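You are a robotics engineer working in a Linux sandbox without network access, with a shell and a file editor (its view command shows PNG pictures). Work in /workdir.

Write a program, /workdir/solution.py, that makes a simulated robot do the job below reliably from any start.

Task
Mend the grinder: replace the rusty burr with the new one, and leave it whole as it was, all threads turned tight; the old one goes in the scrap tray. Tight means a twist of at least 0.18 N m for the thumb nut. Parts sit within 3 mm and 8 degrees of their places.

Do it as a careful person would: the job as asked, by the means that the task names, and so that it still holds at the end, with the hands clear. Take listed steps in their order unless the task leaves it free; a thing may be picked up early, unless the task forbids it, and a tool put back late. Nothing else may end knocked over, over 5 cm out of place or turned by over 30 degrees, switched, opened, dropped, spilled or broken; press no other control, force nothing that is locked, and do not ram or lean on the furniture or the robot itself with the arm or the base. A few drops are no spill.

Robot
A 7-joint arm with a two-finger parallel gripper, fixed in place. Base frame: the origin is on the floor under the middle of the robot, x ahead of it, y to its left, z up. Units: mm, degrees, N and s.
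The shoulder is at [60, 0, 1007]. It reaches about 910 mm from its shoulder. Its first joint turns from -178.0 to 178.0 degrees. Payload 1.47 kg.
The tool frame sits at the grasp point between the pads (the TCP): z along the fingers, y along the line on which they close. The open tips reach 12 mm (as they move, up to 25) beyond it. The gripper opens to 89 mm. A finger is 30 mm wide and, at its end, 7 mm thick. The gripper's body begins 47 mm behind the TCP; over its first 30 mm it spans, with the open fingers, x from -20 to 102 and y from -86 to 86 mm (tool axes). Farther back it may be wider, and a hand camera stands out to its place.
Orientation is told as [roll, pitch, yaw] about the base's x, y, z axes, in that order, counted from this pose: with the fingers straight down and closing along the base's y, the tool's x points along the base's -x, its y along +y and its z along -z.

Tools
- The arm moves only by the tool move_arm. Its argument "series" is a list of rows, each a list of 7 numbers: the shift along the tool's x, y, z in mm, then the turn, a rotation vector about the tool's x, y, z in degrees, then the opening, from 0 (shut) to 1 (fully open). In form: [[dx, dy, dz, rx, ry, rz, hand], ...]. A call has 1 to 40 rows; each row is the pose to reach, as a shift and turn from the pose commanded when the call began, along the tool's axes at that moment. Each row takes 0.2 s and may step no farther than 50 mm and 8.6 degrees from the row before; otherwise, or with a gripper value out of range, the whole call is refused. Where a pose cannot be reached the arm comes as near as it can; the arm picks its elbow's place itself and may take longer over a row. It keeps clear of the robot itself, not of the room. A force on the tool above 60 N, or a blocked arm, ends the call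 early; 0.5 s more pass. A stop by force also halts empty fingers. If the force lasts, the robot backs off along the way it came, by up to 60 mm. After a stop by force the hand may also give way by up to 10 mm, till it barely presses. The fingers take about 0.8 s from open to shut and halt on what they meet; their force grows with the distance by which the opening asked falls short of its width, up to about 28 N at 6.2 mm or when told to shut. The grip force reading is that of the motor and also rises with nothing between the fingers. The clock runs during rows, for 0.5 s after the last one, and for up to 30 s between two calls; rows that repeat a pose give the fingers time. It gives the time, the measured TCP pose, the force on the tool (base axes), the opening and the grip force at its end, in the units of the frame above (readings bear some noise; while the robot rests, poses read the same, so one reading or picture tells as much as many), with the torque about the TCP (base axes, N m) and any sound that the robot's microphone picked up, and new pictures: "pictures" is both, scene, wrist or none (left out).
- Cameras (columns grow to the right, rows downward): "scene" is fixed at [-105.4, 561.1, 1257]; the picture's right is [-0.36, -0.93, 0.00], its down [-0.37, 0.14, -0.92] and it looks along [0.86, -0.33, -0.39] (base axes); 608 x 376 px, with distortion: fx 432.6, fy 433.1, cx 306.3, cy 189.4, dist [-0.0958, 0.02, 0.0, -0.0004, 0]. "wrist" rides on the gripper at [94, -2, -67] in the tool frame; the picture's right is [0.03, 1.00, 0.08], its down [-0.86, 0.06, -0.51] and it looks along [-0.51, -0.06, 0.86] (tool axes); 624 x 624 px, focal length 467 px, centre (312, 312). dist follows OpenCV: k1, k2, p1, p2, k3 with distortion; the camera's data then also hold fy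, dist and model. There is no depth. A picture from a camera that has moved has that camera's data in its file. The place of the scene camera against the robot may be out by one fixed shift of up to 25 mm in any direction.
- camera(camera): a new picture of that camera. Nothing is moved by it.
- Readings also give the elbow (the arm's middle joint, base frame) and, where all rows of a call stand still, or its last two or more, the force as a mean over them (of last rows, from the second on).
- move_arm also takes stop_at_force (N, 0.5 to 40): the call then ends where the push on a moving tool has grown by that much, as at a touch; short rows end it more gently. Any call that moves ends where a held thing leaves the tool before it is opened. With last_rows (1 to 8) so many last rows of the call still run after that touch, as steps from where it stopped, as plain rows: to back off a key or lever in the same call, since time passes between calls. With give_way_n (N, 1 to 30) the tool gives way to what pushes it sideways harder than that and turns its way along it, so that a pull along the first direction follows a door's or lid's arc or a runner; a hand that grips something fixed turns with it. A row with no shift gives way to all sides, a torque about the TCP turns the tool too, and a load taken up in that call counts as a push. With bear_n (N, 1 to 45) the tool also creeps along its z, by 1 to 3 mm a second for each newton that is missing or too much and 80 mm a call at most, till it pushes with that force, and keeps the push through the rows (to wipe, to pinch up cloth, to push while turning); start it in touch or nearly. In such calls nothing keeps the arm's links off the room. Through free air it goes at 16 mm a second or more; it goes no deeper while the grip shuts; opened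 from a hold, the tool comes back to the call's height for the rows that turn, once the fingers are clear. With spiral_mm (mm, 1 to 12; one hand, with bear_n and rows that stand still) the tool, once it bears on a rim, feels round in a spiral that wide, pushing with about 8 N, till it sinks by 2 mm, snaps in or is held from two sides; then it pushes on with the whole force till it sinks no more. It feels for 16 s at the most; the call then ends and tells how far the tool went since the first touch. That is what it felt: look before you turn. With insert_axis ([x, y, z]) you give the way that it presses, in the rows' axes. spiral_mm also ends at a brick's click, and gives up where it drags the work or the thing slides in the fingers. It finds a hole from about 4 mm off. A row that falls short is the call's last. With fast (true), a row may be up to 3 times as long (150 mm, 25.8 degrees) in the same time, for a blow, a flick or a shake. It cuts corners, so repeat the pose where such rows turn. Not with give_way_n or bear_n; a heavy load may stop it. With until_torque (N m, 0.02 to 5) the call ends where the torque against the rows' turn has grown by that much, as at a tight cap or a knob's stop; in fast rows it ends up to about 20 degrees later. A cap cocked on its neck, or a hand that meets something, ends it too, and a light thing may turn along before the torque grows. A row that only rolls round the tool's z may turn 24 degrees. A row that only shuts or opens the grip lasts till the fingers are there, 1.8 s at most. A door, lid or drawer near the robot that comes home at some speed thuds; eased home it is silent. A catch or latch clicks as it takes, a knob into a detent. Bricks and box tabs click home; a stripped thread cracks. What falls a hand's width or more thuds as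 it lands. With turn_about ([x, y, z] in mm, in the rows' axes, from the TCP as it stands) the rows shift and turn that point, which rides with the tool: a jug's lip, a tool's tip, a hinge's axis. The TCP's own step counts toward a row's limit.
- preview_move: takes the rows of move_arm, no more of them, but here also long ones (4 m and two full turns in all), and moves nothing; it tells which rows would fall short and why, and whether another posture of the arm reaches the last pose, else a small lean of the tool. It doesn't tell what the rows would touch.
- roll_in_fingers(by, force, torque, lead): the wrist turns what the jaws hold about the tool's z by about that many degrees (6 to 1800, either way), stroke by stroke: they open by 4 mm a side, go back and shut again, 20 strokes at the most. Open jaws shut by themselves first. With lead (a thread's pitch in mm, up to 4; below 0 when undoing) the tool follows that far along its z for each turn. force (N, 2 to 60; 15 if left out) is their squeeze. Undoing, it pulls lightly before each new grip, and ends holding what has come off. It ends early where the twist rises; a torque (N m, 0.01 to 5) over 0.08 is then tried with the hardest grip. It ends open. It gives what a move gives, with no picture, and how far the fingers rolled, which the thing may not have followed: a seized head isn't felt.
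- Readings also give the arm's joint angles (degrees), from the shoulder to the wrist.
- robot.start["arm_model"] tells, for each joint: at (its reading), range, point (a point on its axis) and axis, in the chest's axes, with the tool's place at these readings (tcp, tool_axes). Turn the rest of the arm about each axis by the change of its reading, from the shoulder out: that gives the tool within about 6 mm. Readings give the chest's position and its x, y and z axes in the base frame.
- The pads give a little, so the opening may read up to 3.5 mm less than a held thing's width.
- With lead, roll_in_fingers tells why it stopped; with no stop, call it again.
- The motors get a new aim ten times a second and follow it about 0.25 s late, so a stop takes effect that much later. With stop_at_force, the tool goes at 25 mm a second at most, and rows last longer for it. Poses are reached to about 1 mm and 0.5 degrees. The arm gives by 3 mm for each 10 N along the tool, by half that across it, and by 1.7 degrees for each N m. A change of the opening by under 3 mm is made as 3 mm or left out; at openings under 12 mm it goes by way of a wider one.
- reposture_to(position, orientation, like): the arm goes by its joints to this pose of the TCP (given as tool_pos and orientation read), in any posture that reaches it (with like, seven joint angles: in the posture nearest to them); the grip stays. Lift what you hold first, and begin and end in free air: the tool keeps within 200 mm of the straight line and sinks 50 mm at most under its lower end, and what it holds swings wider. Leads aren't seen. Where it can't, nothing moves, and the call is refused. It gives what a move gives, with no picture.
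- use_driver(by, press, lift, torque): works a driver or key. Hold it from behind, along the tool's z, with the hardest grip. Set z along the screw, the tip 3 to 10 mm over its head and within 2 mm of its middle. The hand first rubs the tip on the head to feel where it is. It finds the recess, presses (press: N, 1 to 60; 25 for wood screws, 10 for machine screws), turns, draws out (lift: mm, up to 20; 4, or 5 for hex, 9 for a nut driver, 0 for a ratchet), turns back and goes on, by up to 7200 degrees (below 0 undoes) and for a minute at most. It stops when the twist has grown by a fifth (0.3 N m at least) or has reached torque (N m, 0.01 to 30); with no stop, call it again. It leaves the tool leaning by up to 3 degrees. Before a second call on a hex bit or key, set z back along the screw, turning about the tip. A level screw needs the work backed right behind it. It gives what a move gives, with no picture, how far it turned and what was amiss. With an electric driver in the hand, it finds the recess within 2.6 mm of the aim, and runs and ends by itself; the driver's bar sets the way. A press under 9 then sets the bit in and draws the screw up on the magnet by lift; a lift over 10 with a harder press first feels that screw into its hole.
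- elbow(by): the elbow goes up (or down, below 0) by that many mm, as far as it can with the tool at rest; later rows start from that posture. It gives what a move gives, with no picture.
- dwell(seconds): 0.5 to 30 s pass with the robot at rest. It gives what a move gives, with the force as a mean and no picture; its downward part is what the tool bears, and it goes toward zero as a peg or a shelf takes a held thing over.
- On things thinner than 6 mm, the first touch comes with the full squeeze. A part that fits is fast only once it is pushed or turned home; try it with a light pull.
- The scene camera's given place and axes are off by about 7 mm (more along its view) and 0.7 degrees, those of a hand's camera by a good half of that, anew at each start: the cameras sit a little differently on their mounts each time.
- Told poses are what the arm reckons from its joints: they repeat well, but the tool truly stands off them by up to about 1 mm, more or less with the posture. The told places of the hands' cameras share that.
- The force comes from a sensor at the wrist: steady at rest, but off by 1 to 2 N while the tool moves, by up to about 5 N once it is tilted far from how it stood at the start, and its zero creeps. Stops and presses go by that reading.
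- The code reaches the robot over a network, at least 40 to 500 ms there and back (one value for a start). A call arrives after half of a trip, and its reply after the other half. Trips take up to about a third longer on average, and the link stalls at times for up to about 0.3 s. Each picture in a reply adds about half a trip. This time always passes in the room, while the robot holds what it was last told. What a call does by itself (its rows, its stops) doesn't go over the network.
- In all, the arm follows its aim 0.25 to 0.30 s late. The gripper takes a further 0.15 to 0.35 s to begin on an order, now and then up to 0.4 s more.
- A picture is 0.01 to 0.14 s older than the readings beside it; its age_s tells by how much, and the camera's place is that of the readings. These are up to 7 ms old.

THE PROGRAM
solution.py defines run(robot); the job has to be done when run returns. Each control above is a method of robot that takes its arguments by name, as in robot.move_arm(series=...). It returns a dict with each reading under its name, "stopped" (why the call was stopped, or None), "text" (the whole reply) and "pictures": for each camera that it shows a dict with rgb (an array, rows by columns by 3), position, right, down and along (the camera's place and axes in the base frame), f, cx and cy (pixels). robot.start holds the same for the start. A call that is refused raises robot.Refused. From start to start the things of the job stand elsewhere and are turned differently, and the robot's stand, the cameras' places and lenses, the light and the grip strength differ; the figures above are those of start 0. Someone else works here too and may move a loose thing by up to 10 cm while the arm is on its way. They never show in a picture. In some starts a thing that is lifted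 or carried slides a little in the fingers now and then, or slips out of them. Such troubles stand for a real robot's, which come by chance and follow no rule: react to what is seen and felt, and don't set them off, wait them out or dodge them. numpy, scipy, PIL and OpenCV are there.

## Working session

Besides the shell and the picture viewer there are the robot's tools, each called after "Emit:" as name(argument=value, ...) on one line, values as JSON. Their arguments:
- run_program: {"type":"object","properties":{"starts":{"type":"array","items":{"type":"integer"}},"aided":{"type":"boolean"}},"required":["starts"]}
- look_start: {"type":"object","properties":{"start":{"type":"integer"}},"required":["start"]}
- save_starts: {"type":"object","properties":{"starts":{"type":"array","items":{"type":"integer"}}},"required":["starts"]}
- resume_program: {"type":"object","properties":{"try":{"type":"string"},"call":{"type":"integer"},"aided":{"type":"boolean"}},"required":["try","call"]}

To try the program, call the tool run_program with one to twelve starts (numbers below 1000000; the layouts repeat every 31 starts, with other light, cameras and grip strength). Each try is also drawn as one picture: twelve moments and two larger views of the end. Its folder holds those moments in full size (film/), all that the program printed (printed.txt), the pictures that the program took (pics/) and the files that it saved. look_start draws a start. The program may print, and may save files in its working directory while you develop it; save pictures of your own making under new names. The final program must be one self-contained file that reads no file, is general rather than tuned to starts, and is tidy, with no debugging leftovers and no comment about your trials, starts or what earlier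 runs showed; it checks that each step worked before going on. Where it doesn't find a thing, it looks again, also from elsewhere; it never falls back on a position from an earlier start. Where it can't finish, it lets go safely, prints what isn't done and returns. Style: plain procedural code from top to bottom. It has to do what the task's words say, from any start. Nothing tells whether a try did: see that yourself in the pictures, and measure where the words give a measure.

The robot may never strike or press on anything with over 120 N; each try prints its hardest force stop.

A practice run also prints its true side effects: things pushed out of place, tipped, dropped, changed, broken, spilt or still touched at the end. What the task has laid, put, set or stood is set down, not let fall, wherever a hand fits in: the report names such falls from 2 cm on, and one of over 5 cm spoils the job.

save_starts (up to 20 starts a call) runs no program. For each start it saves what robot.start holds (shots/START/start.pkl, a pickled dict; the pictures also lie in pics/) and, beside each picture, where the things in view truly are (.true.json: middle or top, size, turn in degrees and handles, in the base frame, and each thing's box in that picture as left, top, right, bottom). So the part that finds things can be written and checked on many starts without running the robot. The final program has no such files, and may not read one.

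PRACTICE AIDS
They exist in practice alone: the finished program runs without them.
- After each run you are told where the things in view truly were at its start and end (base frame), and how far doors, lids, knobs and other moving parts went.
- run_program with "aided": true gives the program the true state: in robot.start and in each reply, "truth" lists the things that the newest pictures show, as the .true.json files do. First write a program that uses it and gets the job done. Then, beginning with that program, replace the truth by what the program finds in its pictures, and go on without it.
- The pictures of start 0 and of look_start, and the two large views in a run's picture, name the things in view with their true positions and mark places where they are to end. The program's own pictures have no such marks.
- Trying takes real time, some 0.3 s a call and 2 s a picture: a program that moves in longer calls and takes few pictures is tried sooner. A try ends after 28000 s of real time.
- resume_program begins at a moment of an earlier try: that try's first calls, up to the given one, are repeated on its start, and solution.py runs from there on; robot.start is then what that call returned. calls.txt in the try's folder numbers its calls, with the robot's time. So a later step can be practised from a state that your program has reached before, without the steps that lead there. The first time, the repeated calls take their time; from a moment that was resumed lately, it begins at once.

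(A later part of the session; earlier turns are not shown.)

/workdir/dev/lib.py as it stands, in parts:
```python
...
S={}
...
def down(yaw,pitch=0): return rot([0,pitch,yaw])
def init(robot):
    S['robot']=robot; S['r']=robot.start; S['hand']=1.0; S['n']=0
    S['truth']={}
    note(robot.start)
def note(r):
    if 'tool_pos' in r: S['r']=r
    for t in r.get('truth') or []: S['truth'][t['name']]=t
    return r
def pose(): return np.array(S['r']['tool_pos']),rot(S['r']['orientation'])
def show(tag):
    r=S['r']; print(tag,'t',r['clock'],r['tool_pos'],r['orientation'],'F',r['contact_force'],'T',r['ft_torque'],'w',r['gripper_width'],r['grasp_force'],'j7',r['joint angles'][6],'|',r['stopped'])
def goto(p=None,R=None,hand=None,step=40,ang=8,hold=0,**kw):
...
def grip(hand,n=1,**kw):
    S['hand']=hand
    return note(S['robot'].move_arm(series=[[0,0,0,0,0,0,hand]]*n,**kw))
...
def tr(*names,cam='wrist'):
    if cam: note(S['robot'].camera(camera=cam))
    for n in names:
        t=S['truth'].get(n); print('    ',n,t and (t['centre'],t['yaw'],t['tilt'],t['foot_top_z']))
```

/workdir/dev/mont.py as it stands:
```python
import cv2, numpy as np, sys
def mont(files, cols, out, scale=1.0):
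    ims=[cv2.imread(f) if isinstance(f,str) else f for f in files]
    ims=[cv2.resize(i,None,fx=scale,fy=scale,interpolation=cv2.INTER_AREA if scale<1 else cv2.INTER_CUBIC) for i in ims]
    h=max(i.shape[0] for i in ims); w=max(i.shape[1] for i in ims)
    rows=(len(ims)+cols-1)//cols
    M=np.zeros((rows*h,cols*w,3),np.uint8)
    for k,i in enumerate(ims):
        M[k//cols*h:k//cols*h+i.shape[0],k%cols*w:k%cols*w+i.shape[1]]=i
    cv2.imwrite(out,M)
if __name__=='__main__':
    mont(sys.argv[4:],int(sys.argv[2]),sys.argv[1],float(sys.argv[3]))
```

View /tmp/a.png

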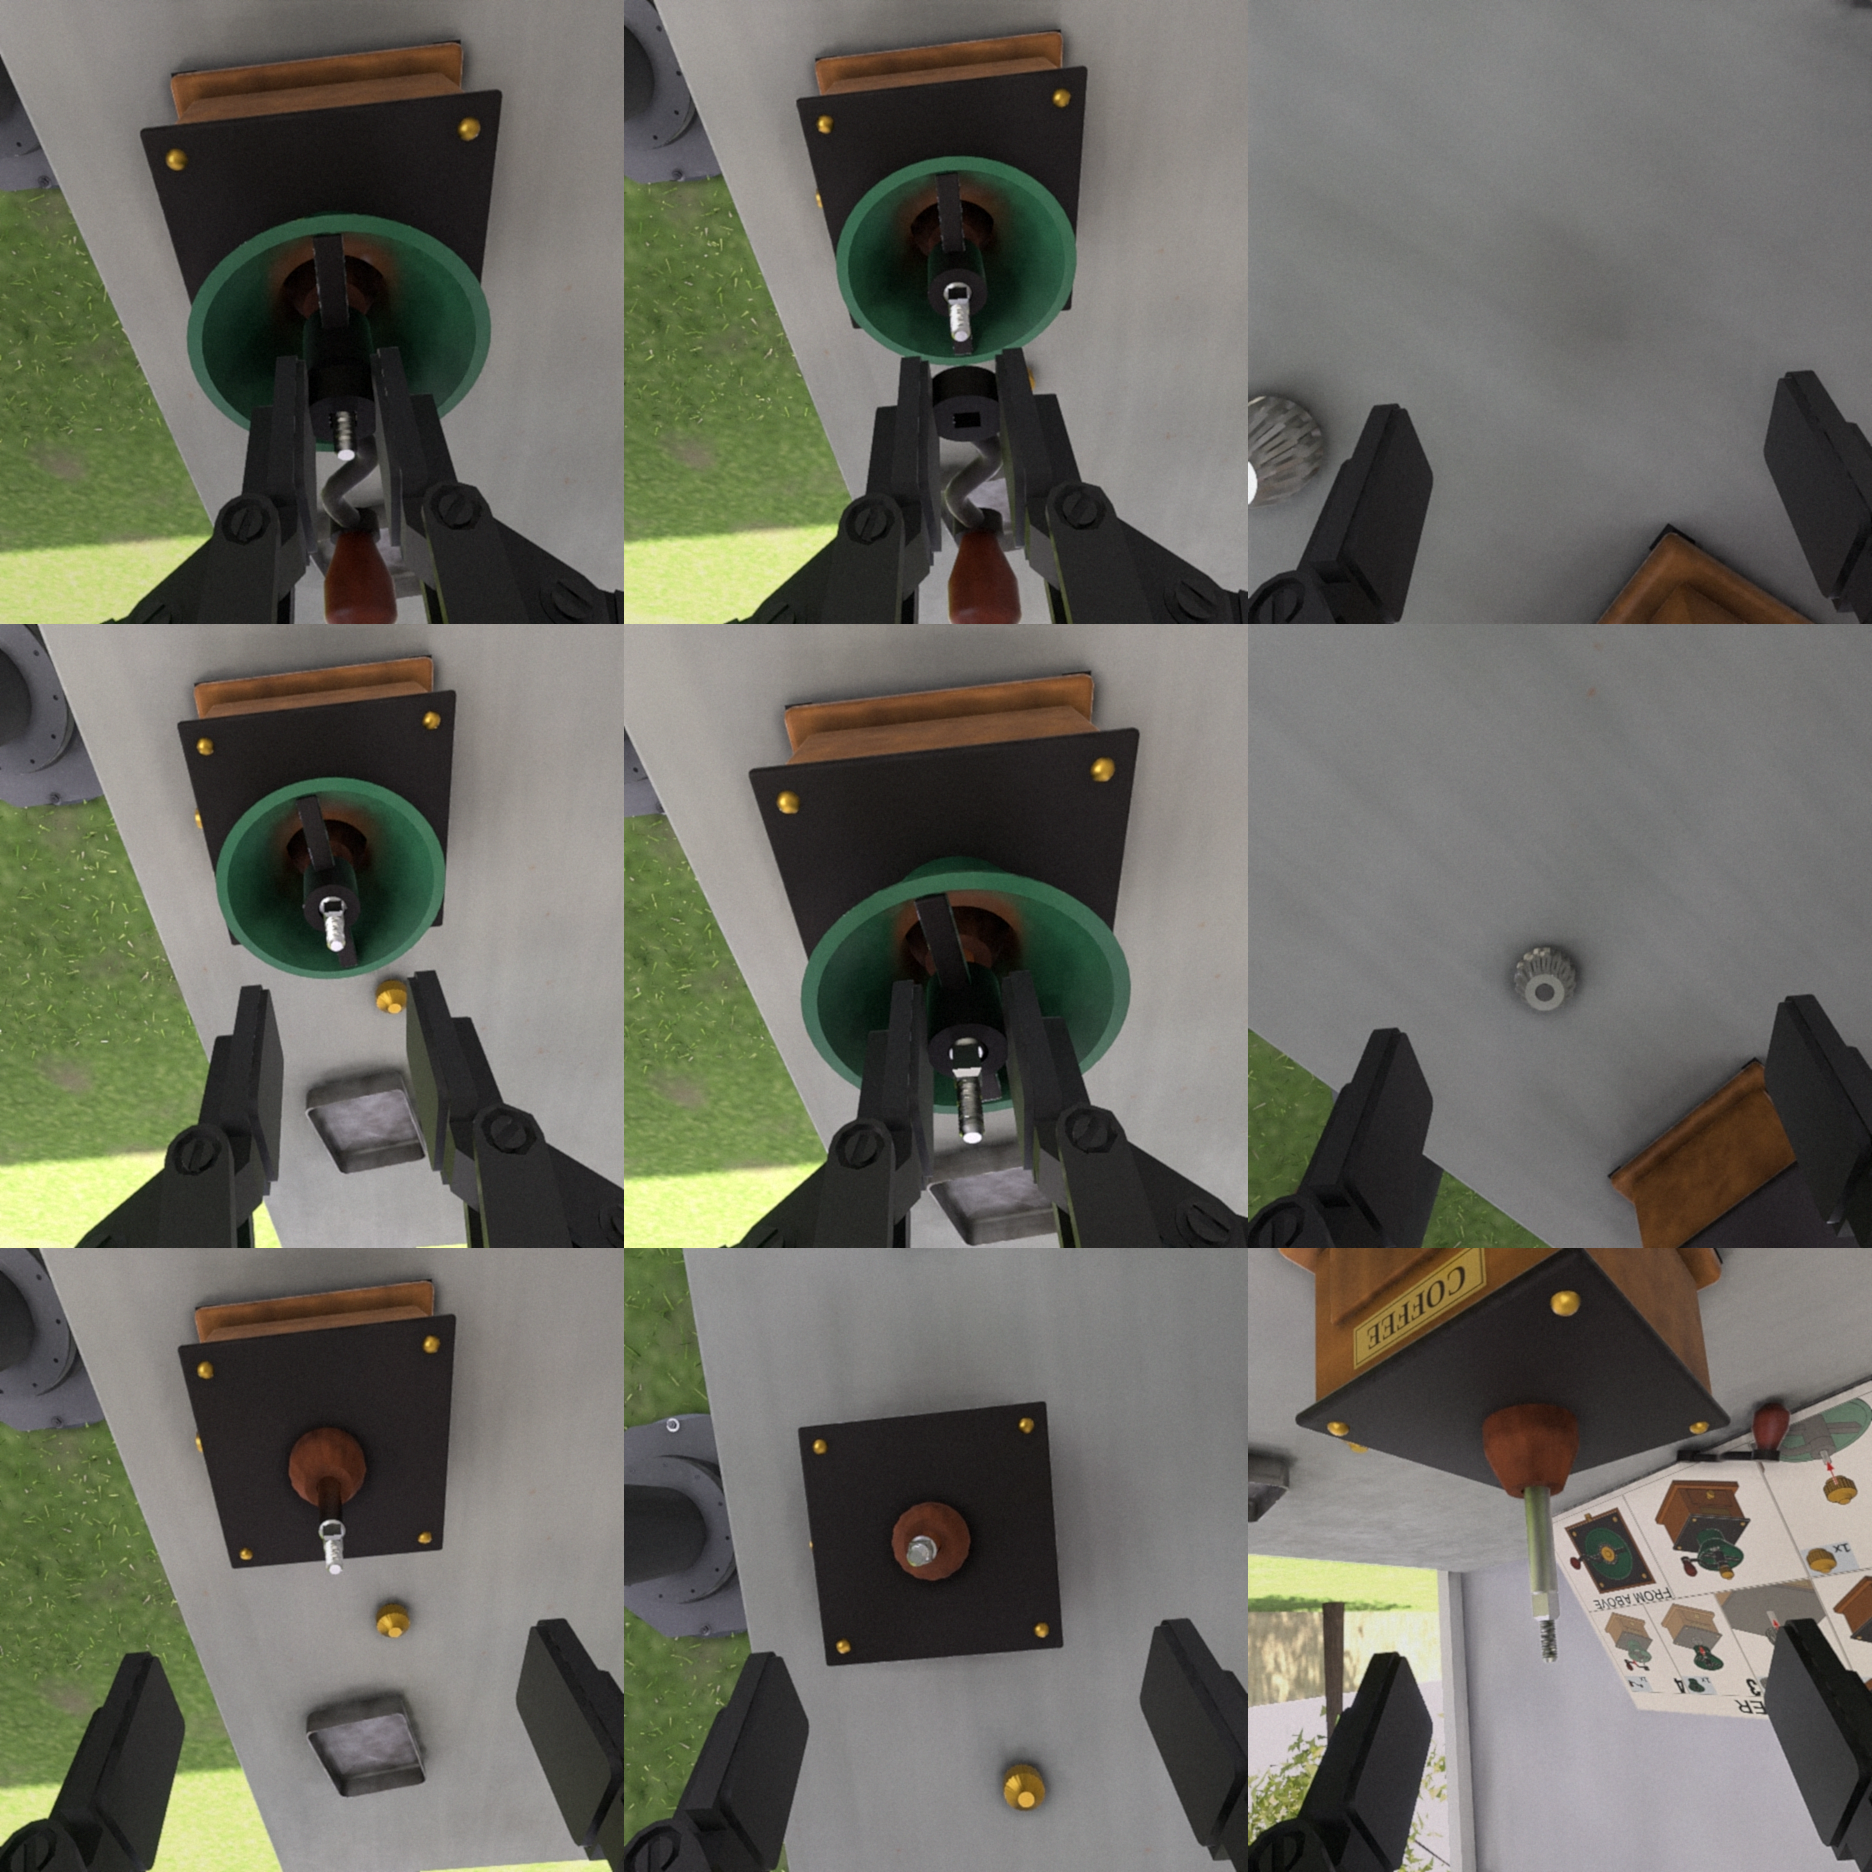

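```bash
cd /workdir; cat > dev/v.py <<'E'
import json, numpy as np, cv2, glob, pickle
def load(f):
    j=json.load(open(f[:-4]+'.json'))
    c={k:(np.array(v,float) if isinstance(v,list) else v) for k,v in j.items()}
    c['rgb']=cv2.imread(f)[:,:,::-1].copy()
    return c
def proj(c,P):
    d=np.asarray(P,float)-c['position']
    z=d@c['along']
    return np.stack([c['cx']+c['f']*(d@c['right'])/z,c['cy']+c['f']*(d@c['down'])/z],-1)
def truth(s):
    T={}
    for c in ('scene','wrist'):
        for t in json.load(open(f'/workdir/shots/{s}/pics/000_{c}.true.json'))['things']: T[t['name']]=t
    return T
def side(c,ax,z0,z1,w,res=8,gamma=0.6):
    ax=np.array(ax,float); d=ax-c['position'][:2]; d/=np.linalg.norm(d); t=np.array([d[1],-d[0]])
    u=np.arange(-w,w,1/res); z=np.arange(z1,z0,-1/res); U,Z=np.meshgrid(u,z)
    P=np.dstack([ax[0]+U*t[0],ax[1]+U*t[1],Z]); q=proj(c,P).astype(np.float32)
    im=cv2.remap(c['rgb'],q[...,0]-.5,q[...,1]-.5,cv2.INTER_CUBIC)
    im=(255*(im/255.)**gamma).astype(np.uint8)[:,:,::-1].copy()
    for zz in range(int(z0),int(z1)):
        if zz%5==0:
            y=int((z1-zz)*res); cv2.line(im,(0,y),(12,y),(0,255,255)); cv2.putText(im,str(zz),(14,y+4),0,0.4,(0,255,255))
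            for uu in range(-int(w)//5*5,int(w),5): cv2.circle(im,(int((uu+w)*res),y),1,(255,255,0) if uu else (0,0,255),-1)
    return im
E
cat > /tmp/t.py <<'E'
import sys; sys.path.insert(0,'dev')
from v import *; from mont import mont
A=[]
for s in range(31):
    T=truth(s); g=T['coffee grinder']; k=(g['size'][0]+g['size'][1]+g['size'][2])/(134+142+173)*0.95
    z=g['foot_top_z'][0]
    A.append(np.array([k*k,*g['size'],T['hopper']['size'][0],T['hopper']['foot_top_z'][0]-z,T['hopper']['foot_top_z'][1]-z,*T['crank']['size'],*T['thumb nut']['size'],*T['new burr']['size'],(T['thumb nut']['foot_top_z'][0]-z) if T['thumb nut']['yaw']==g['yaw'] else np.nan])/k)
    h=T['hopper']['centre']; r=np.hypot(h[0]-60,h[1]); print(s,round(k,3),round(r),round(np.hypot(r-76,T['thumb nut']['foot_top_z'][0]+27+247-1007)),end=' | ')
print(); print(np.nanmean(A,0).round(2)); print(np.nanstd(A,0).round(2))
ims=[side(load('runs/008_start11/pics/126_wrist.png'),[431,342],800,910,25),
side(load('runs/007_start11/pics/082_wrist.png'),[430,344],800,910,50),
side(load('runs/003_start0/pics/006_wrist.png'),[600,433],820,930,50)]
cv2.imwrite('/tmp/a.png',np.hstack(ims))
E
python3 /tmp/t.py
```

```text
0 0.95 692 638 | 1 0.978 534 490 | 2 0.887 664 605 | 3 0.889 687 628 | 4 0.922 561 510 | 5 0.88 688 633 | 6 0.982 650 601 | 7 0.978 555 507 | 8 0.918 604 553 | 9 0.906 668 611 | 10 0.954 634 584 | 11 0.91 505 456 | 12 0.935 594 545 | 13 0.935 700 645 | 14 0.942 619 566 | 15 0.872 616 561 | 16 0.872 684 629 | 17 0.87 580 524 | 18 0.956 562 517 | 19 0.906 576 526 | 20 0.863 594 539 | 21 0.916 626 573 | 22 0.984 599 548 | 23 0.956 644 590 | 24 0.916 622 570 | 25 0.978 604 557 | 26 0.937 668 617 | 27 0.874 570 516 | 28 0.906 587 537 | 29 0.961 675 623 | 30 0.929 674 618 | 
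[  0.92 141.04 149.52 182.07 100.25  85.42 155.45 114.31  27.7   44.91
  27.7   27.7   26.66  39.56  37.58  27.7  166.11]
[0.04 0.28 0.27 0.24 0.29 0.49 0.47 0.38 0.31 0.24 0.31 0.31 0.33 0.3
 0.28 0.31 0.39]
```

View /tmp/a.png

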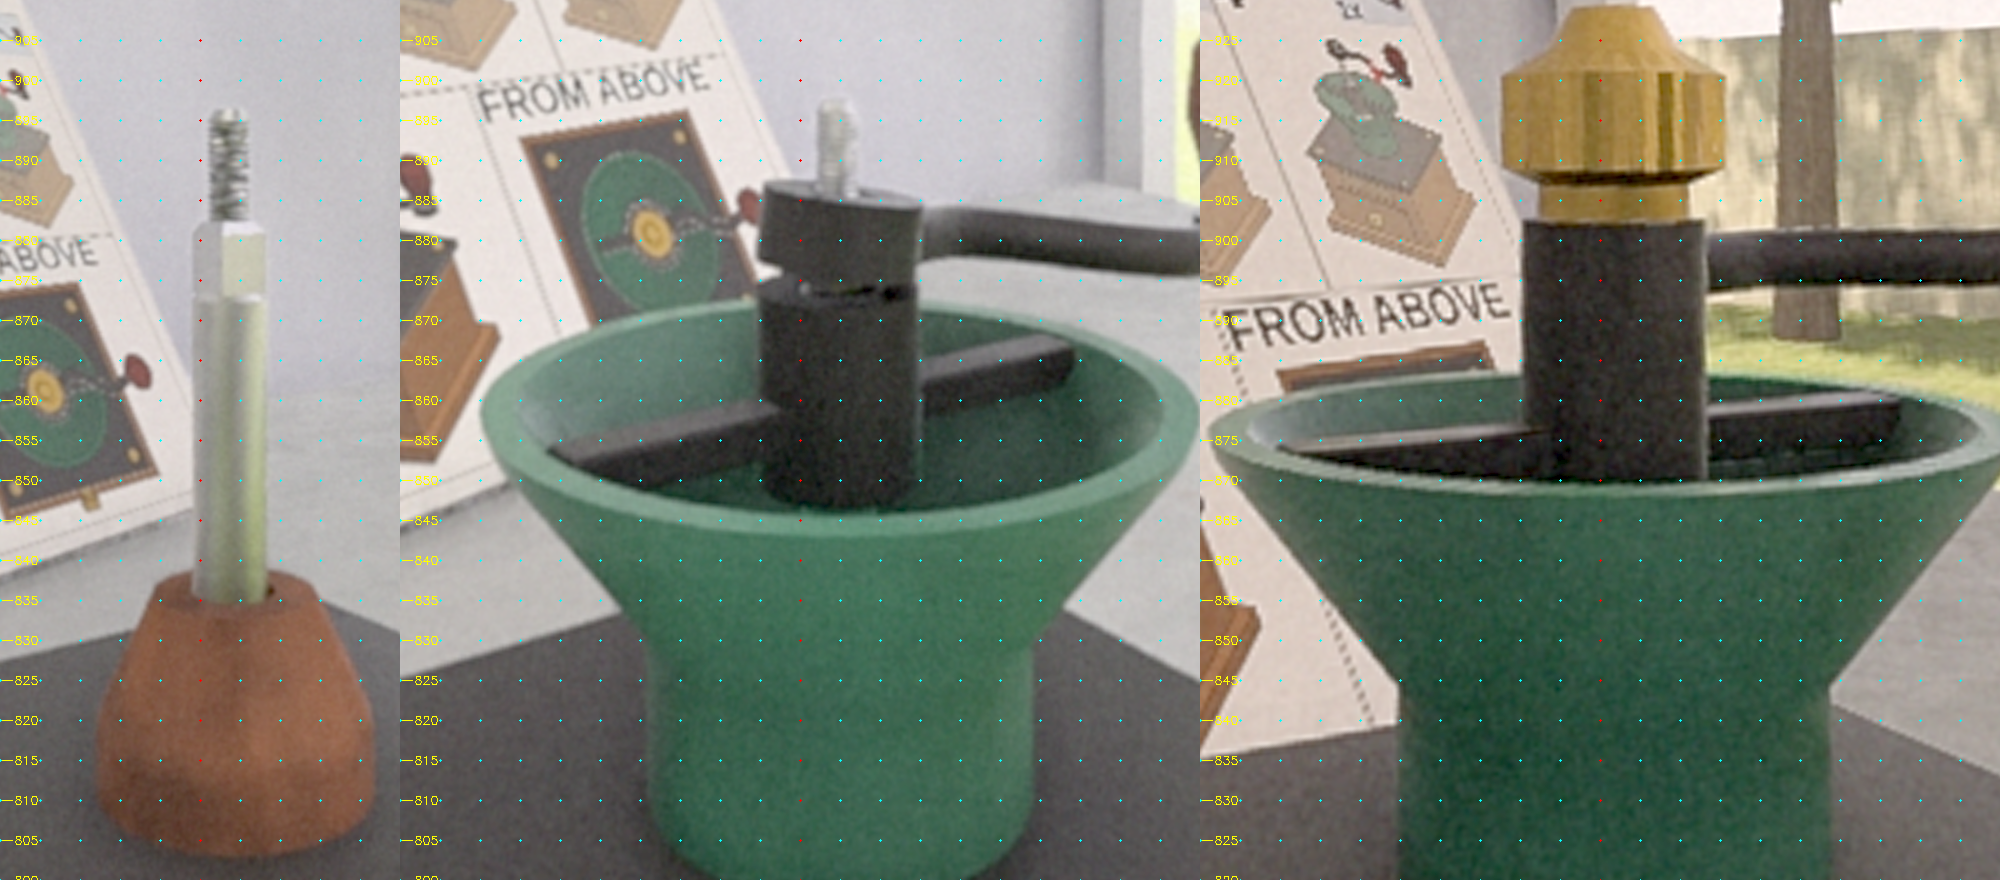

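```bash
cd /workdir; cat >> dev/lib.py <<'E'
def fine(p,R=None,**kw):
    goto(p,R,**kw); goto(p,R)
E
sed -i "s/'j7',r\['joint angles'\]\[6\]/'J',[round(x) for x in r['joint angles']]/" dev/lib.py
cat > dev/e1.py <<'E'
def run(robot):
    init(robot)
    T=S['truth']
    show('start')
    r=note(robot.reposture_to(position=[430,344,1020],orientation=[0,0,-137],like=[43,10,0,80,0,70,0])); show('rep')
    ax=np.array([431,342.0,0]); k=0.97
    R=down(-137,21)
    def tcp(c,h,tip=24.7): return np.array([c[0],c[1],h])-R[:,2]*tip
    goto(tcp(ax,930),R,hand=0.55)
    for h in (20,15,10,8):
        fine(tcp(ax,813+h),R,step=10); grip(0); show('h%d'%h); tr('rusty burr'); grip(0.55,2)
    goto(tcp(ax,813+2),R,step=1,stop_at_force=3); show('touch'); p,_=pose(); print(p+R[:,2]*23)
    fine(tcp(ax,813+6.3),R); grip(0,pictures='both'); show('grip'); tr('rusty burr',cam=None)
    goto(tcp(ax,930),R,step=6,pictures='wrist'); show('lift'); tr('rusty burr',cam=None)
    note(robot.dwell(seconds=1)); print(S['r']['mean force'])
    R=down(-170,21)
    goto(tcp([661,98],930),R)
    goto(tcp([661,98],770),R)
    goto(tcp([661,98],738),R,step=2,stop_at_force=3,pictures='wrist'); show('tray'); tr('rusty burr',cam=None)
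    grip(0.5,2)
    goto(tcp([661,98],950),R,pictures='wrist'); tr('rusty burr',cam=None)
    R=down(-137,21)
    b=[309,497]
    goto(tcp(b,950),R,hand=0.55)
    goto(tcp(b,780),R,pictures='wrist')
    for h in (20,10):
        fine(tcp(b,735+h),R,step=10); grip(0); show('h%d'%h); tr('new burr'); grip(0.55,2)
    fine(tcp(b,735+6.3),R); grip(0,pictures='wrist'); show('grip'); tr('new burr',cam=None)
    goto(tcp(b,930),R,pictures='wrist'); tr('new burr',cam=None)
    fine(tcp(ax,915),R,pictures='wrist'); tr('new burr',cam=None)
    goto(tcp(ax,815),R,step=4,stop_at_force=4,pictures='wrist'); show('down'); tr('new burr','coffee grinder',cam=None)
    grip(0.55,2)
    goto(tcp(ax,950),R,step=15,pictures='wrist'); tr('new burr',cam=None)
E
cat dev/lib.py dev/e1.py > solution.py
```

```text
(no output)
```

Emit:
resume_program(try="runs/008_start11", call=103, aided=true)

```text
start 11: the program ran to its end; ended at 499 s after 54 calls; force stops 2, the hardest at 73 N; side effects: mill hopper on the floor; picture: runs/009_start11/film.png
truly, at the start (base frame, mm): coffee grinder middle [427.0, 342.0, 818.0], turned -49.0 degrees; new burr middle [309.0, 497.0, 748.0], turned -46.0 degrees; hopper middle [430.0, 344.0, 845.0], turned -49.0 degrees; crank middle [458.0, 312.0, 897.0], turned -49.0 degrees; thumb nut middle [430.0, 344.0, 898.0], turned -49.0 degrees; rusty burr middle [430.0, 344.0, 825.0], turned -49.0 degrees; mill scrap top [661.0, 98.0, 739.0], turned -36.0 degrees
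truly, at the end (base frame, mm): coffee grinder middle [671.0, 105.0, 842.0], turned -85.0 degrees; new burr middle [328.0, 519.0, 748.0], turned -47.0 degrees; crank middle [609.0, 515.0, 743.0], turned 158.0 degrees; thumb nut middle [580.0, 228.0, 747.0], turned 132.0 degrees; rusty burr middle [676.0, 106.0, 849.0], turned -76.0 degrees; scrap tray middle [664.0, 102.0, 747.0], turned -39.0 degrees; leaflet middle [748.0, 564.0, 866.0], turned -30.0 degrees
 w 31.2 27.8 J [39, 6, 3, 140, 0, 13, -1] | None
     rusty burr ([434.0, 345.0, 825.0], -39.0, 0, [813.0, 838.0])
touch t 437.5 [424.2, 335.6, 839.3] [0.0, 19.4, -136.5] F [-1.2, -0.5, 3.1] T [-0.05, 0.0, -0.02] w 48.9 1.8 J [39, 7, 4, 140, 0, 14, -1] | stopped in row 3: the force on the tool changed by as much as was asked; the commanded pose now lies on the row's line, as far along as the tool got
[430.22815571 341.22134614 817.82765019]
grip t 441.8 [424.8, 336.3, 848.9] [0.0, 21.5, -136.9] F [-4.3, -3.8, 10.7] T [0.16, 0.01, -0.02] w 27.6 27.4 J [39, 6, 4, 141, -1, 12, 0] | None
     rusty burr ([437.0, 348.0, 825.0], -39.0, 0, [813.0, 838.0])
lift t 444.2 [424.0, 335.6, 866.5] [-0.2, 20.4, -137.0] F [-1.0, -1.3, -1.3] T [0.0, -0.07, 0.02] w 9.7 28.1 J [39, 3, 4, 140, 0, 17, -1] | stopped in row 5: the held thing left the tool; the commanded pose is now the measured one
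     rusty burr ([436.0, 348.0, 825.0], -39.0, 0, [813.0, 838.0])
[-0.56, -0.39, -0.57]
tray t 452.8 [659.7, 101.7, 885.5] [-0.3, 25.0, -170.1] F [-1.8, -0.4, -8.3] T [-0.07, 0.1, 0.0] w 9.7 27.3 J [18, 18, -9, 118, 8, 19, -6] | stopped in row 2: the force on the tool changed by as much as was asked; the commanded pose now lies on the row's line, as far along as the tool got
     rusty burr ([675.0, 106.0, 849.0], -76.0, 0, [837.0, 862.0])
     rusty burr ([676.0, 106.0, 849.0], -76.0, 0, [837.0, 862.0])
h20 t 467.6 [302.3, 492.4, 785.1] [0.3, 21.3, -136.7] F [-1.9, -3.2, 11.1] T [-0.06, 0.03, -0.03] w 0.0 21.5 J [56, 24, 6, 126, -41, 14, 57] | None
     new burr ([311.0, 501.0, 748.0], -46.0, 0, [735.0, 760.0])
h10 t 474.8 [302.7, 494.7, 781.8] [-0.4, 22.0, -137.0] F [-3.3, -5.0, 20.7] T [0.04, -0.12, -0.04] w 0.0 22.0 J [57, 24, 5, 126, -43, 12, 59] | None
     new burr ([317.0, 509.0, 748.0], -42.0, 0, [735.0, 760.0])
grip t 482.7 [301.4, 490.5, 763.6] [0.1, 20.9, -136.9] F [-0.4, -0.9, 0.3] T [0.05, 0.02, 0.02] w 0.0 17.8 J [58, 27, 3, 125, -44, 11, 60] | None
     new burr ([328.0, 519.0, 748.0], -47.0, 0, [735.0, 760.0])
     new burr ([328.0, 519.0, 748.0], -47.0, 0, [735.0, 760.0])
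     new burr ([328.0, 519.0, 748.0], -47.0, 0, [735.0, 760.0])
down t 493.7 [424.9, 336.3, 837.9] [0.0, 21.1, -137.0] F [0.1, -0.1, -0.1] T [0.0, 0.02, 0.0] w 0.0 16.9 J [36, 8, 7, 141, -3, 11, 2] | None
     new burr ([328.0, 519.0, 748.0], -47.0, 0, [735.0, 760.0])
     coffee grinder ([671.0, 105.0, 842.0], -85.0, 0, [759.0, 925.0])
     new burr ([328.0, 519.0, 748.0], -47.0, 0, [735.0, 760.0])
```

```bash
cd /workdir; d=$(ls -d runs/* | tail -1); echo $d; head -16 $d/printed.txt;  ls $d/pics/*.png | xargs -n1 basename | xargs; tail -1 $d/calls.txt; python3 dev/mont.py /tmp/a.png 3 1 $(ls $d/pics/*wrist.png | tail -12 | sed -n '1p;3p;9p;10p;11p') $(ls $d/pics/*scene.png | tail -1)
```

```text
runs/009_start11
start t 401.6 [429.9, 344.0, 1000.1] [0.0, -0.2, -49.0] F [-0.4, 0.1, 0.1] T [-0.04, -0.05, 0.0] w 88.8 0.0 J [157, -63, -74, 100, -60, 99, -48] | None
rep t 404.9 [429.8, 343.9, 1019.5] [-0.1, -0.1, -136.9] F [-0.3, 0.1, 0.0] T [-0.03, -0.06, 0.01] w 88.8 0.1 J [41, 5, 2, 102, 0, 73, 0] | None
h20 t 411.9 [424.2, 335.8, 863.9] [-0.1, 21.7, -137.5] F [-5.0, -4.9, 12.8] T [-0.02, 0.06, -0.02] w 9.7 28.3 J [40, 3, 2, 140, 0, 14, 0] | None
     rusty burr ([432.0, 344.0, 825.0], -42.0, 0, [813.0, 838.0])
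h15 t 418.8 [423.7, 335.3, 851.7] [0.0, 20.6, -136.9] F [-4.5, -4.7, 10.0] T [0.0, -0.01, -0.05] w 27.2 27.4 J [40, 5, 3, 140, 0, 14, 0] | None
     rusty burr ([432.0, 344.0, 825.0], -38.0, 0, [813.0, 838.0])
h10 t 426.1 [425.0, 336.7, 847.6] [-0.1, 20.7, -137.2] F [-3.5, -2.8, 11.9] T [0.12, 0.01, 0.01] w 31.2 27.9 J [40, 6, 3, 140, 0, 13, 0] | None
     rusty burr ([432.0, 344.0, 825.0], -39.0, 0, [813.0, 838.0])
h8 t 432.8 [425.7, 337.3, 847.3] [0.0, 20.9, -136.7] F [-6.9, -5.0, 25.8] T [0.11, -0.12, 0.04] w 31.2 27.8 J [39, 6, 3, 140, 0, 13, -1] | None
     rusty burr ([434.0, 345.0, 825.0], -39.0, 0, [813.0, 838.0])
touch t 437.5 [424.2, 335.6, 839.3] [0.0, 19.4, -136.5] F [-1.2, -0.5, 3.1] T [-0.05, 0.0, -0.02] w 48.9 1.8 J [39, 7, 4, 140, 0, 14, -1] | stopped in row 3: the force on the tool changed by as much as was asked; the commanded pose now lies on the row's line, as far along as the tool got
[430.22815571 341.22134614 817.82765019]
grip t 441.8 [424.8, 336.3, 848.9] [0.0, 21.5, -136.9] F [-4.3, -3.8, 10.7] T [0.16, 0.01, -0.02] w 27.6 27.4 J [39, 6, 4, 141, -1, 12, 0] | None
     rusty burr ([437.0, 348.0, 825.0], -39.0, 0, [813.0, 838.0])
lift t 444.2 [424.0, 335.6, 866.5] [-0.2, 20.4, -137.0] F [-1.0, -1.3, -1.3] T [0.0, -0.07, 0.02] w 9.7 28.1 J [39, 3, 4, 140, 0, 17, -1] | stopped in row 5: the held thing left the tool; the commanded pose is now the measured one
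     rusty burr ([436.0, 348.0, 825.0], -39.0, 0, [813.0, 838.0])
135_wrist.png 141_wrist.png 146_wrist.png 151_wrist.png 157_scene.png 157_wrist.png 158_wrist.png 162_wrist.png 164_wrist.png 166_wrist.png 171_wrist.png 176_wrist.png 180_wrist.png 181_wrist.png 182_wrist.png 184_wrist.png 187_wrist.png
157 498.6 s move_arm
```

View /tmp/a.png

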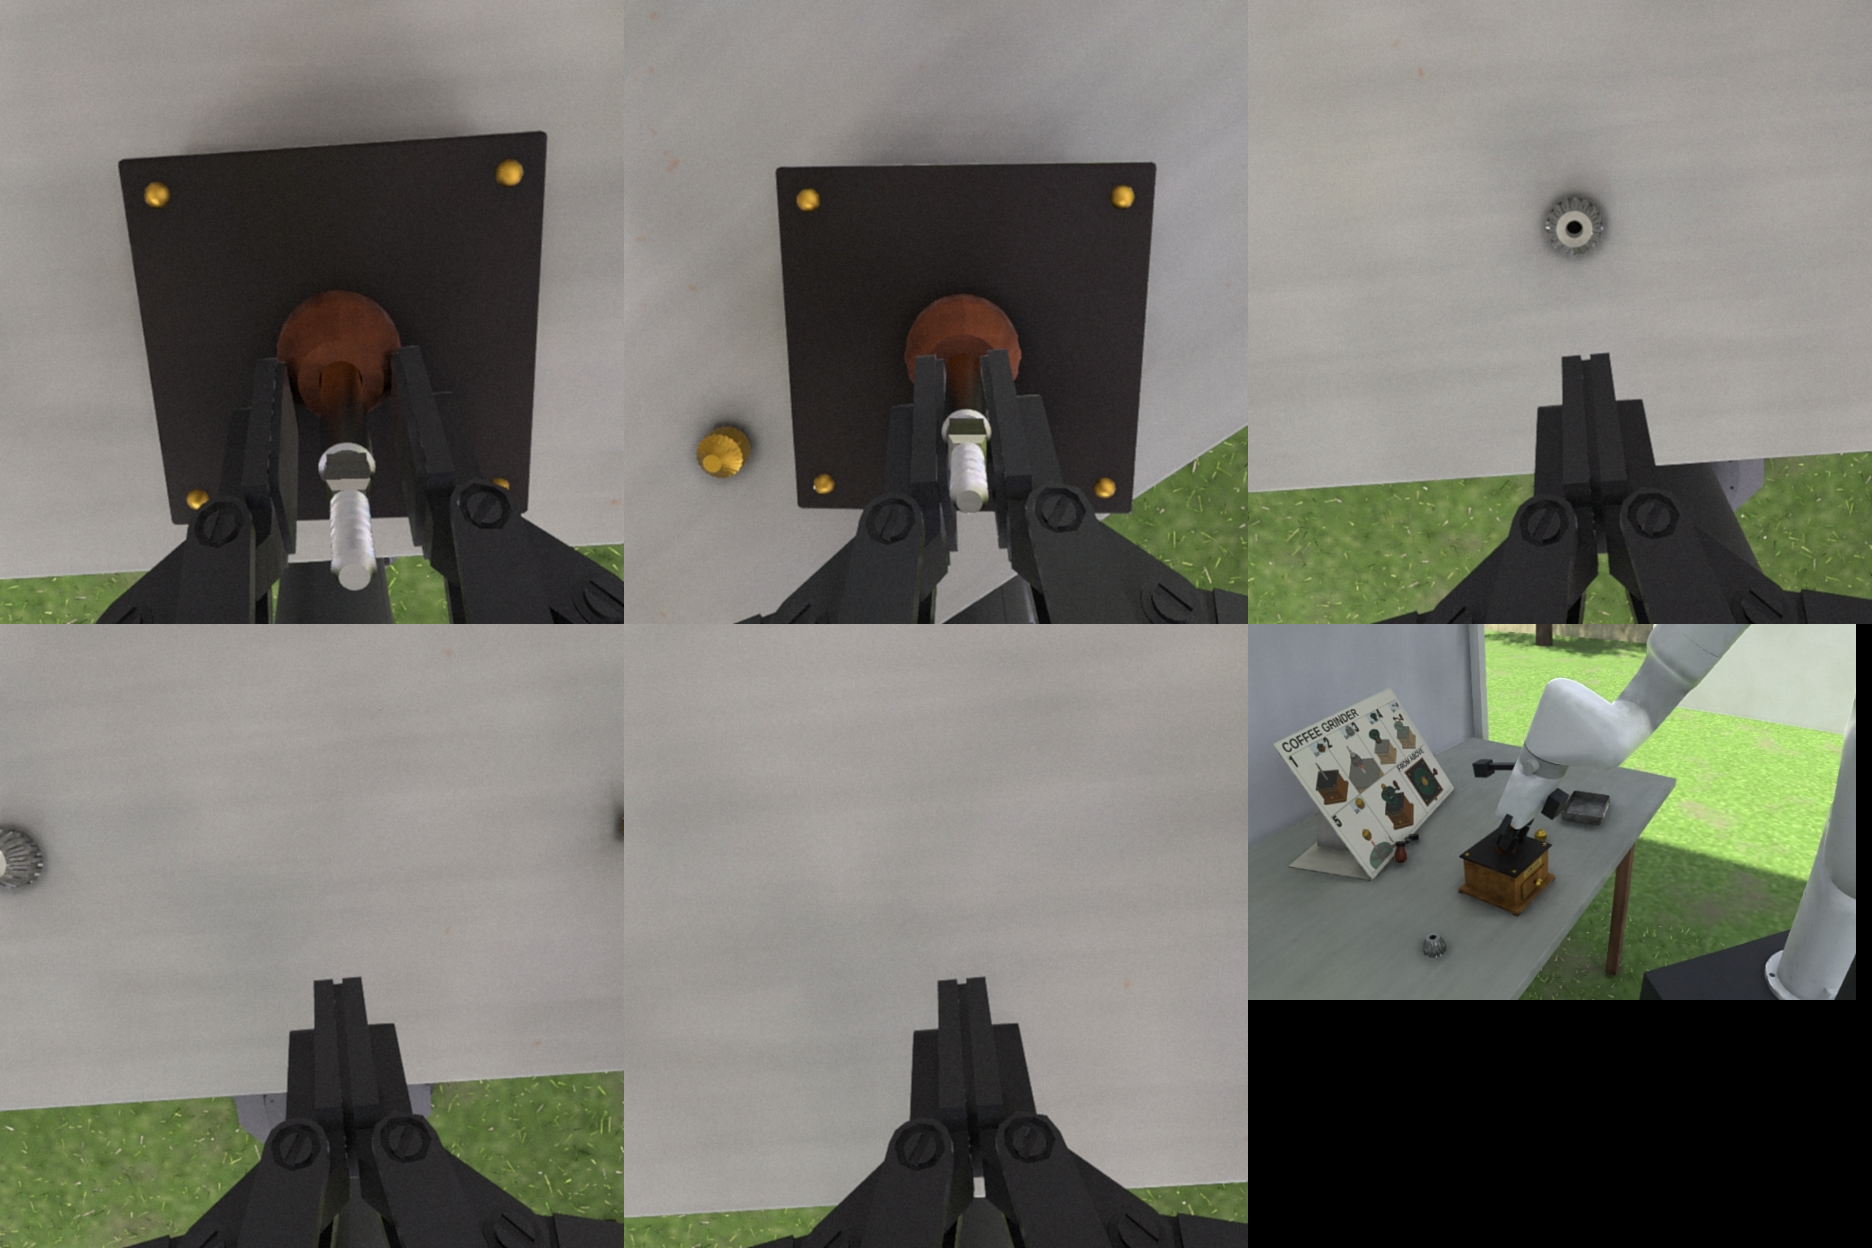

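```bash
cd /workdir; cat > dev/e1.py <<'E'
def run(robot):
    init(robot)
    T=S['truth']
    b=np.array(T['new burr']['centre']); zt=T['new burr']['foot_top_z'][0]; W=T['new burr']['size'][1]
    az=np.degrees(np.arctan2(b[1],b[0]-60))
    r=note(robot.reposture_to(position=[b[0],b[1],1000],orientation=[0,0,az-180],like=[az,10,0,80,0,70,0])); show('rep')
    def tcp(c,h,R,off,tip=24.7):
        out=-R[:,0]*[1,1,0]; out=-out/np.linalg.norm(out)
        return np.array([c[0],c[1],h])-out*off-R@np.array([-15,0,tip])
    for th,off,h,hand in ((0,15,1.5,0),(35,2.5,0.8,0),(28,4,0.8,0),(45,0,0.8,0),(35,2.5,2.5,0),(35,5,0.8,0),(35,0,0.8,0),(0,15,12,(W-8)/88.8)):
        R=down(az-180,th)
        b=np.array(T['new burr']['centre'])
        goto(tcp(b,zt+45,R,off),R,hand=(W+9)/88.8)
        fine(tcp(b,zt+6,R,off),R,step=10)
        goto(tcp(b,zt-4,R,off),R,step=1,stop_at_force=3); p,R1=pose(); hz=(p+R1@[-15,0,23.7])[2]
        fine(tcp(b,hz+h,R,off),R); p,R1=pose()
        print('CASE',th,off,h,'touch',round(hz-zt,1),'corner',(p+R1@[-15,0,24.7]-[b[0],b[1],zt]).round(1))
        grip(hand); show('  grip')
        goto(tcp(b,zt+45,R,off),R,step=10,pictures='wrist'); show('  up'); tr('new burr',cam=None)
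        goto(tcp(b,zt+5,R,off),R,step=20)
        goto(tcp(b,zt-3,R,off),R,step=1,stop_at_force=3)
        grip((W+9)/88.8)
        goto(tcp(b,zt+45,R,off),R,step=20); tr('new burr')
E
cat dev/lib.py dev/e1.py > solution.py
```

```text
(no output)
```

Emit:
run_program(starts=[11,2], aided=true)

```text
start 11: the program ran to its end; ended at 162 s after 105 calls; force stops 0; side effects: none; picture: runs/010_start11/film.png
truly, at the start (base frame, mm): coffee grinder middle [427.0, 342.0, 818.0], turned -49.0 degrees; new burr middle [309.0, 497.0, 748.0], turned -46.0 degrees; hopper middle [430.0, 344.0, 845.0], turned -49.0 degrees; crank middle [458.0, 312.0, 897.0], turned -49.0 degrees; thumb nut middle [430.0, 344.0, 898.0], turned -49.0 degrees; rusty burr middle [430.0, 344.0, 825.0], turned -49.0 degrees; mill scrap top [661.0, 98.0, 739.0], turned -36.0 degrees
truly, at the end (base frame, mm): coffee grinder middle [427.0, 342.0, 818.0], turned -49.0 degrees; new burr middle [303.0, 504.0, 748.0], turned -45.0 degrees; hopper middle [430.0, 344.0, 845.0], turned -49.0 degrees; crank middle [458.0, 312.0, 897.0], turned -49.0 degrees; thumb nut middle [430.0, 344.0, 898.0], turned -49.0 degrees; mill scrap top [661.0, 98.0, 739.0], turned -36.0 degrees; leaflet middle [748.0, 564.0, 866.0], turned -30.0 degrees
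 new burr ([307.0, 500.0, 748.0], -45.0, 0, [735.0, 760.0])
CASE 45 0 0.8 touch 0.1 corner [0.1 0.2 0.8]
  grip t 74.7 [303.8, 493.8, 763.9] [0.0, 45.0, -116.5] F [-0.1, -0.9, -0.3] T [0.08, 0.03, 0.01] w 34.0 28.9 J [69, 35, -6, 139, -3, -39, 5] | None
  up t 76.6 [303.7, 493.8, 808.6] [0.0, 45.0, -116.5] F [0.4, -0.9, -1.7] T [0.11, 0.08, 0.06] w 34.0 27.9 J [69, 26, -6, 142, -3, -33, 4] | None
     new burr ([306.0, 500.0, 792.0], -44.0, 0, [780.0, 805.0])
     new burr ([306.0, 501.0, 748.0], -44.0, 0, [735.0, 760.0])
CASE 35 2.5 2.5 touch 0.2 corner [-0.9 -2.4  2.7]
  grip t 94.8 [304.5, 496.8, 766.5] [-0.2, 35.0, -116.7] F [-0.4, -1.2, -0.2] T [0.13, 0.0, 0.01] w 34.0 28.2 J [66, 29, -3, 136, -4, -20, 5] | None
  up t 96.7 [303.6, 497.2, 808.3] [0.4, 35.0, -116.4] F [0.2, -1.0, -1.3] T [0.1, 0.06, 0.04] w 34.0 27.7 J [67, 22, -4, 138, -4, -14, 4] | None
     new burr ([305.0, 501.0, 790.0], -44.0, 0, [777.0, 803.0])
     new burr ([306.0, 502.0, 748.0], -44.0, 0, [735.0, 760.0])
CASE 35 5 0.8 touch 0.3 corner [-2.4 -4.3  1.4]
  grip t 113.6 [303.2, 495.8, 765.2] [0.3, 35.2, -116.4] F [-0.1, -0.8, 0.5] T [0.02, -0.01, -0.03] w 34.0 27.9 J [67, 29, -4, 136, -3, -21, 4] | None
  up t 115.5 [302.7, 495.3, 808.9] [-0.4, 34.9, -116.8] F [0.2, -0.9, -1.5] T [0.11, 0.06, 0.03] w 34.0 28.1 J [65, 21, -2, 138, -4, -14, 4] | None
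     new burr ([305.0, 501.0, 792.0], -44.0, 1, [779.0, 804.0])
     new burr ([305.0, 502.0, 748.0], -44.0, 0, [735.0, 760.0])
CASE 35 0 0.8 touch 0.4 corner [0.3 0.3 1.1]
  grip t 133.1 [304.0, 500.4, 765.2] [-0.2, 35.1, -116.6] F [-0.4, -1.0, 0.1] T [0.12, 0.09, 0.05] w 34.0 28.2 J [66, 30, -2, 136, -3, -20, 4] | None
  up t 135.0 [304.8, 500.3, 808.9] [-0.1, 35.1, -116.6] F [-0.1, -0.7, -1.5] T [0.09, 0.02, 0.0] w 34.0 28.1 J [66, 22, -2, 137, -3, -14, 3] | None
     new burr ([305.0, 502.0, 791.0], -44.0, 0, [779.0, 804.0])
     new burr ([304.0, 503.0, 748.0], -44.0, 0, [735.0, 760.0])
CASE 0 15 12 touch 0.0 corner [ -7.9 -13.1  12. ]
  grip t 153.3 [304.0, 503.8, 774.4] [-0.2, 0.1, -116.9] F [-0.4, -2.0, 4.3] T [-0.01, 0.03, 0.0] w 28.0 17.7 J [62, 32, 2, 107, -2, 41, 2] | None
  up t 154.5 [303.4, 503.0, 789.9] [-0.2, 0.0, -116.5] F [0.1, -0.5, -0.3] T [0.08, 0.01, 0.0] w 16.4 0.1 J [62, 30, 2, 107, -2, 43, 2] | stopped in row 3: the held thing left the tool; the commanded pose is now the measured one
     new burr ([302.0, 503.0, 748.0], -45.0, 0, [735.0, 760.0])
     new burr ([303.0, 504.0, 748.0], -45.0, 0, [735.0, 760.0])

start 2: the program ran to its end; ended at 140 s after 105 calls; force stops 0; side effects: none; picture: runs/010_start2/film.png
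truly, at the start (base frame, mm): coffee grinder middle [539.0, 457.0, 812.0], turned -96.0 degrees; new burr middle [310.0, 608.0, 743.0], turned -106.0 degrees; hopper middle [542.0, 456.0, 838.0], turned -96.0 degrees; crank middle [538.0, 414.0, 888.0], turned -96.0 degrees; thumb nut middle [542.0, 456.0, 890.0], turned 64.0 degrees; rusty burr middle [542.0, 456.0, 819.0], turned -96.0 degrees; mill scrap top [694.0, 240.0, 735.0], turned -30.0 degrees
truly, at the end (base frame, mm): coffee grinder middle [539.0, 457.0, 812.0], turned -96.0 degrees; new burr middle [339.0, 600.0, 743.0], turned -113.0 degrees; hopper middle [542.0, 456.0, 838.0], turned -96.0 degrees; crank middle [538.0, 414.0, 888.0], turned -96.0 degrees; thumb nut middle [542.0, 456.0, 890.0], turned 64.0 degrees; leaflet middle [630.0, 727.0, 860.0], turned -49.0 degrees
799.0])
     new burr ([335.0, 601.0, 743.0], -107.0, 0, [731.0, 756.0])
CASE 45 0 0.8 touch 0.5 corner [-0.1 -0.2  2. ]
  grip t 64.9 [332.4, 595.0, 760.5] [-0.1, 45.3, -112.5] F [0.1, -0.6, -0.1] T [0.02, 0.06, 0.04] w 34.0 27.6 J [62, 44, 2, 117, -4, -27, 0] | None
  up t 66.5 [332.4, 594.0, 804.1] [0.1, 44.8, -112.5] F [0.4, 0.0, -1.1] T [-0.03, 0.03, 0.02] w 34.0 27.8 J [62, 37, 2, 119, -4, -21, 0] | None
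     new burr ([336.0, 600.0, 787.0], -108.0, 1, [774.0, 799.0])
     new burr ([336.0, 601.0, 743.0], -109.0, 0, [731.0, 756.0])
CASE 35 2.5 2.5 touch 0.6 corner [-0.5 -1.6  3.3]
  grip t 82.0 [334.8, 597.6, 763.1] [-0.6, 35.2, -112.5] F [-0.2, 0.3, 0.4] T [0.03, 0.05, 0.03] w 33.5 27.6 J [60, 41, 4, 112, -4, -9, 0] | None
  up t 83.6 [334.1, 595.6, 804.4] [0.0, 35.1, -112.2] F [0.4, -0.3, -1.4] T [0.02, 0.04, 0.02] w 33.5 27.9 J [61, 35, 4, 114, -4, -4, 0] | None
     new burr ([336.0, 598.0, 785.0], -110.0, 1, [772.0, 797.0])
     new burr ([336.0, 601.0, 743.0], -110.0, 0, [731.0, 756.0])
CASE 35 5 0.8 touch 0.5 corner [-2.  -5.2  0.6]
  grip t 98.2 [332.9, 594.2, 760.4] [0.0, 35.0, -112.6] F [-0.1, 0.1, -0.2] T [0.02, 0.04, 0.02] w 33.2 27.8 J [62, 41, 2, 113, -4, -9, 0] | None
  up t 99.9 [333.1, 594.9, 804.8] [0.0, 34.9, -112.6] F [0.2, 0.1, -1.6] T [0.0, 0.0, 0.0] w 33.2 28.1 J [61, 35, 3, 115, -4, -4, 0] | None
     new burr ([337.0, 601.0, 788.0], -112.0, 0, [775.0, 800.0])
     new burr ([337.0, 601.0, 743.0], -111.0, 0, [731.0, 756.0])
CASE 35 0 0.8 touch 0.3 corner [-0.2 -0.4  1.9]
  grip t 115.4 [335.7, 599.1, 761.9] [0.1, 35.1, -112.5] F [-0.1, 0.3, 0.1] T [0.03, 0.04, 0.02] w 33.2 28.2 J [62, 42, 2, 112, -4, -8, 0] | None
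  up t 117.0 [336.1, 599.0, 804.2] [-0.5, 35.0, -112.4] F [0.8, 0.1, -1.5] T [0.0, 0.06, 0.04] w 33.2 27.4 J [60, 36, 5, 114, -4, -4, -1] | None
     new burr ([338.0, 601.0, 786.0], -112.0, 1, [773.0, 798.0])
     new burr ([338.0, 601.0, 743.0], -112.0, 0, [731.0, 756.0])
CASE 0 15 12 touch 0.4 corner [ -5.5 -13.2  12. ]
  grip t 131.9 [338.2, 601.9, 771.2] [0.0, 0.3, -112.2] F [-0.2, 0.1, 3.3] T [0.01, 0.05, 0.0] w 26.8 14.0 J [62, 51, 5, 74, -4, 55, 0] | None
  up t 133.1 [338.0, 600.2, 796.6] [0.0, -0.4, -112.4] F [0.8, -0.2, -0.1] T [0.03, 0.12, -0.01] w 25.2 0.1 J [62, 49, 5, 73, -4, 58, 0] | stopped in row 3: the held thing left the tool; the commanded pose is now the measured one
     new burr ([339.0, 599.0, 743.0], -112.0, 0, [731.0, 756.0])
     new burr ([339.0, 600.0, 743.0], -113.0, 0, [731.0, 756.0])
```

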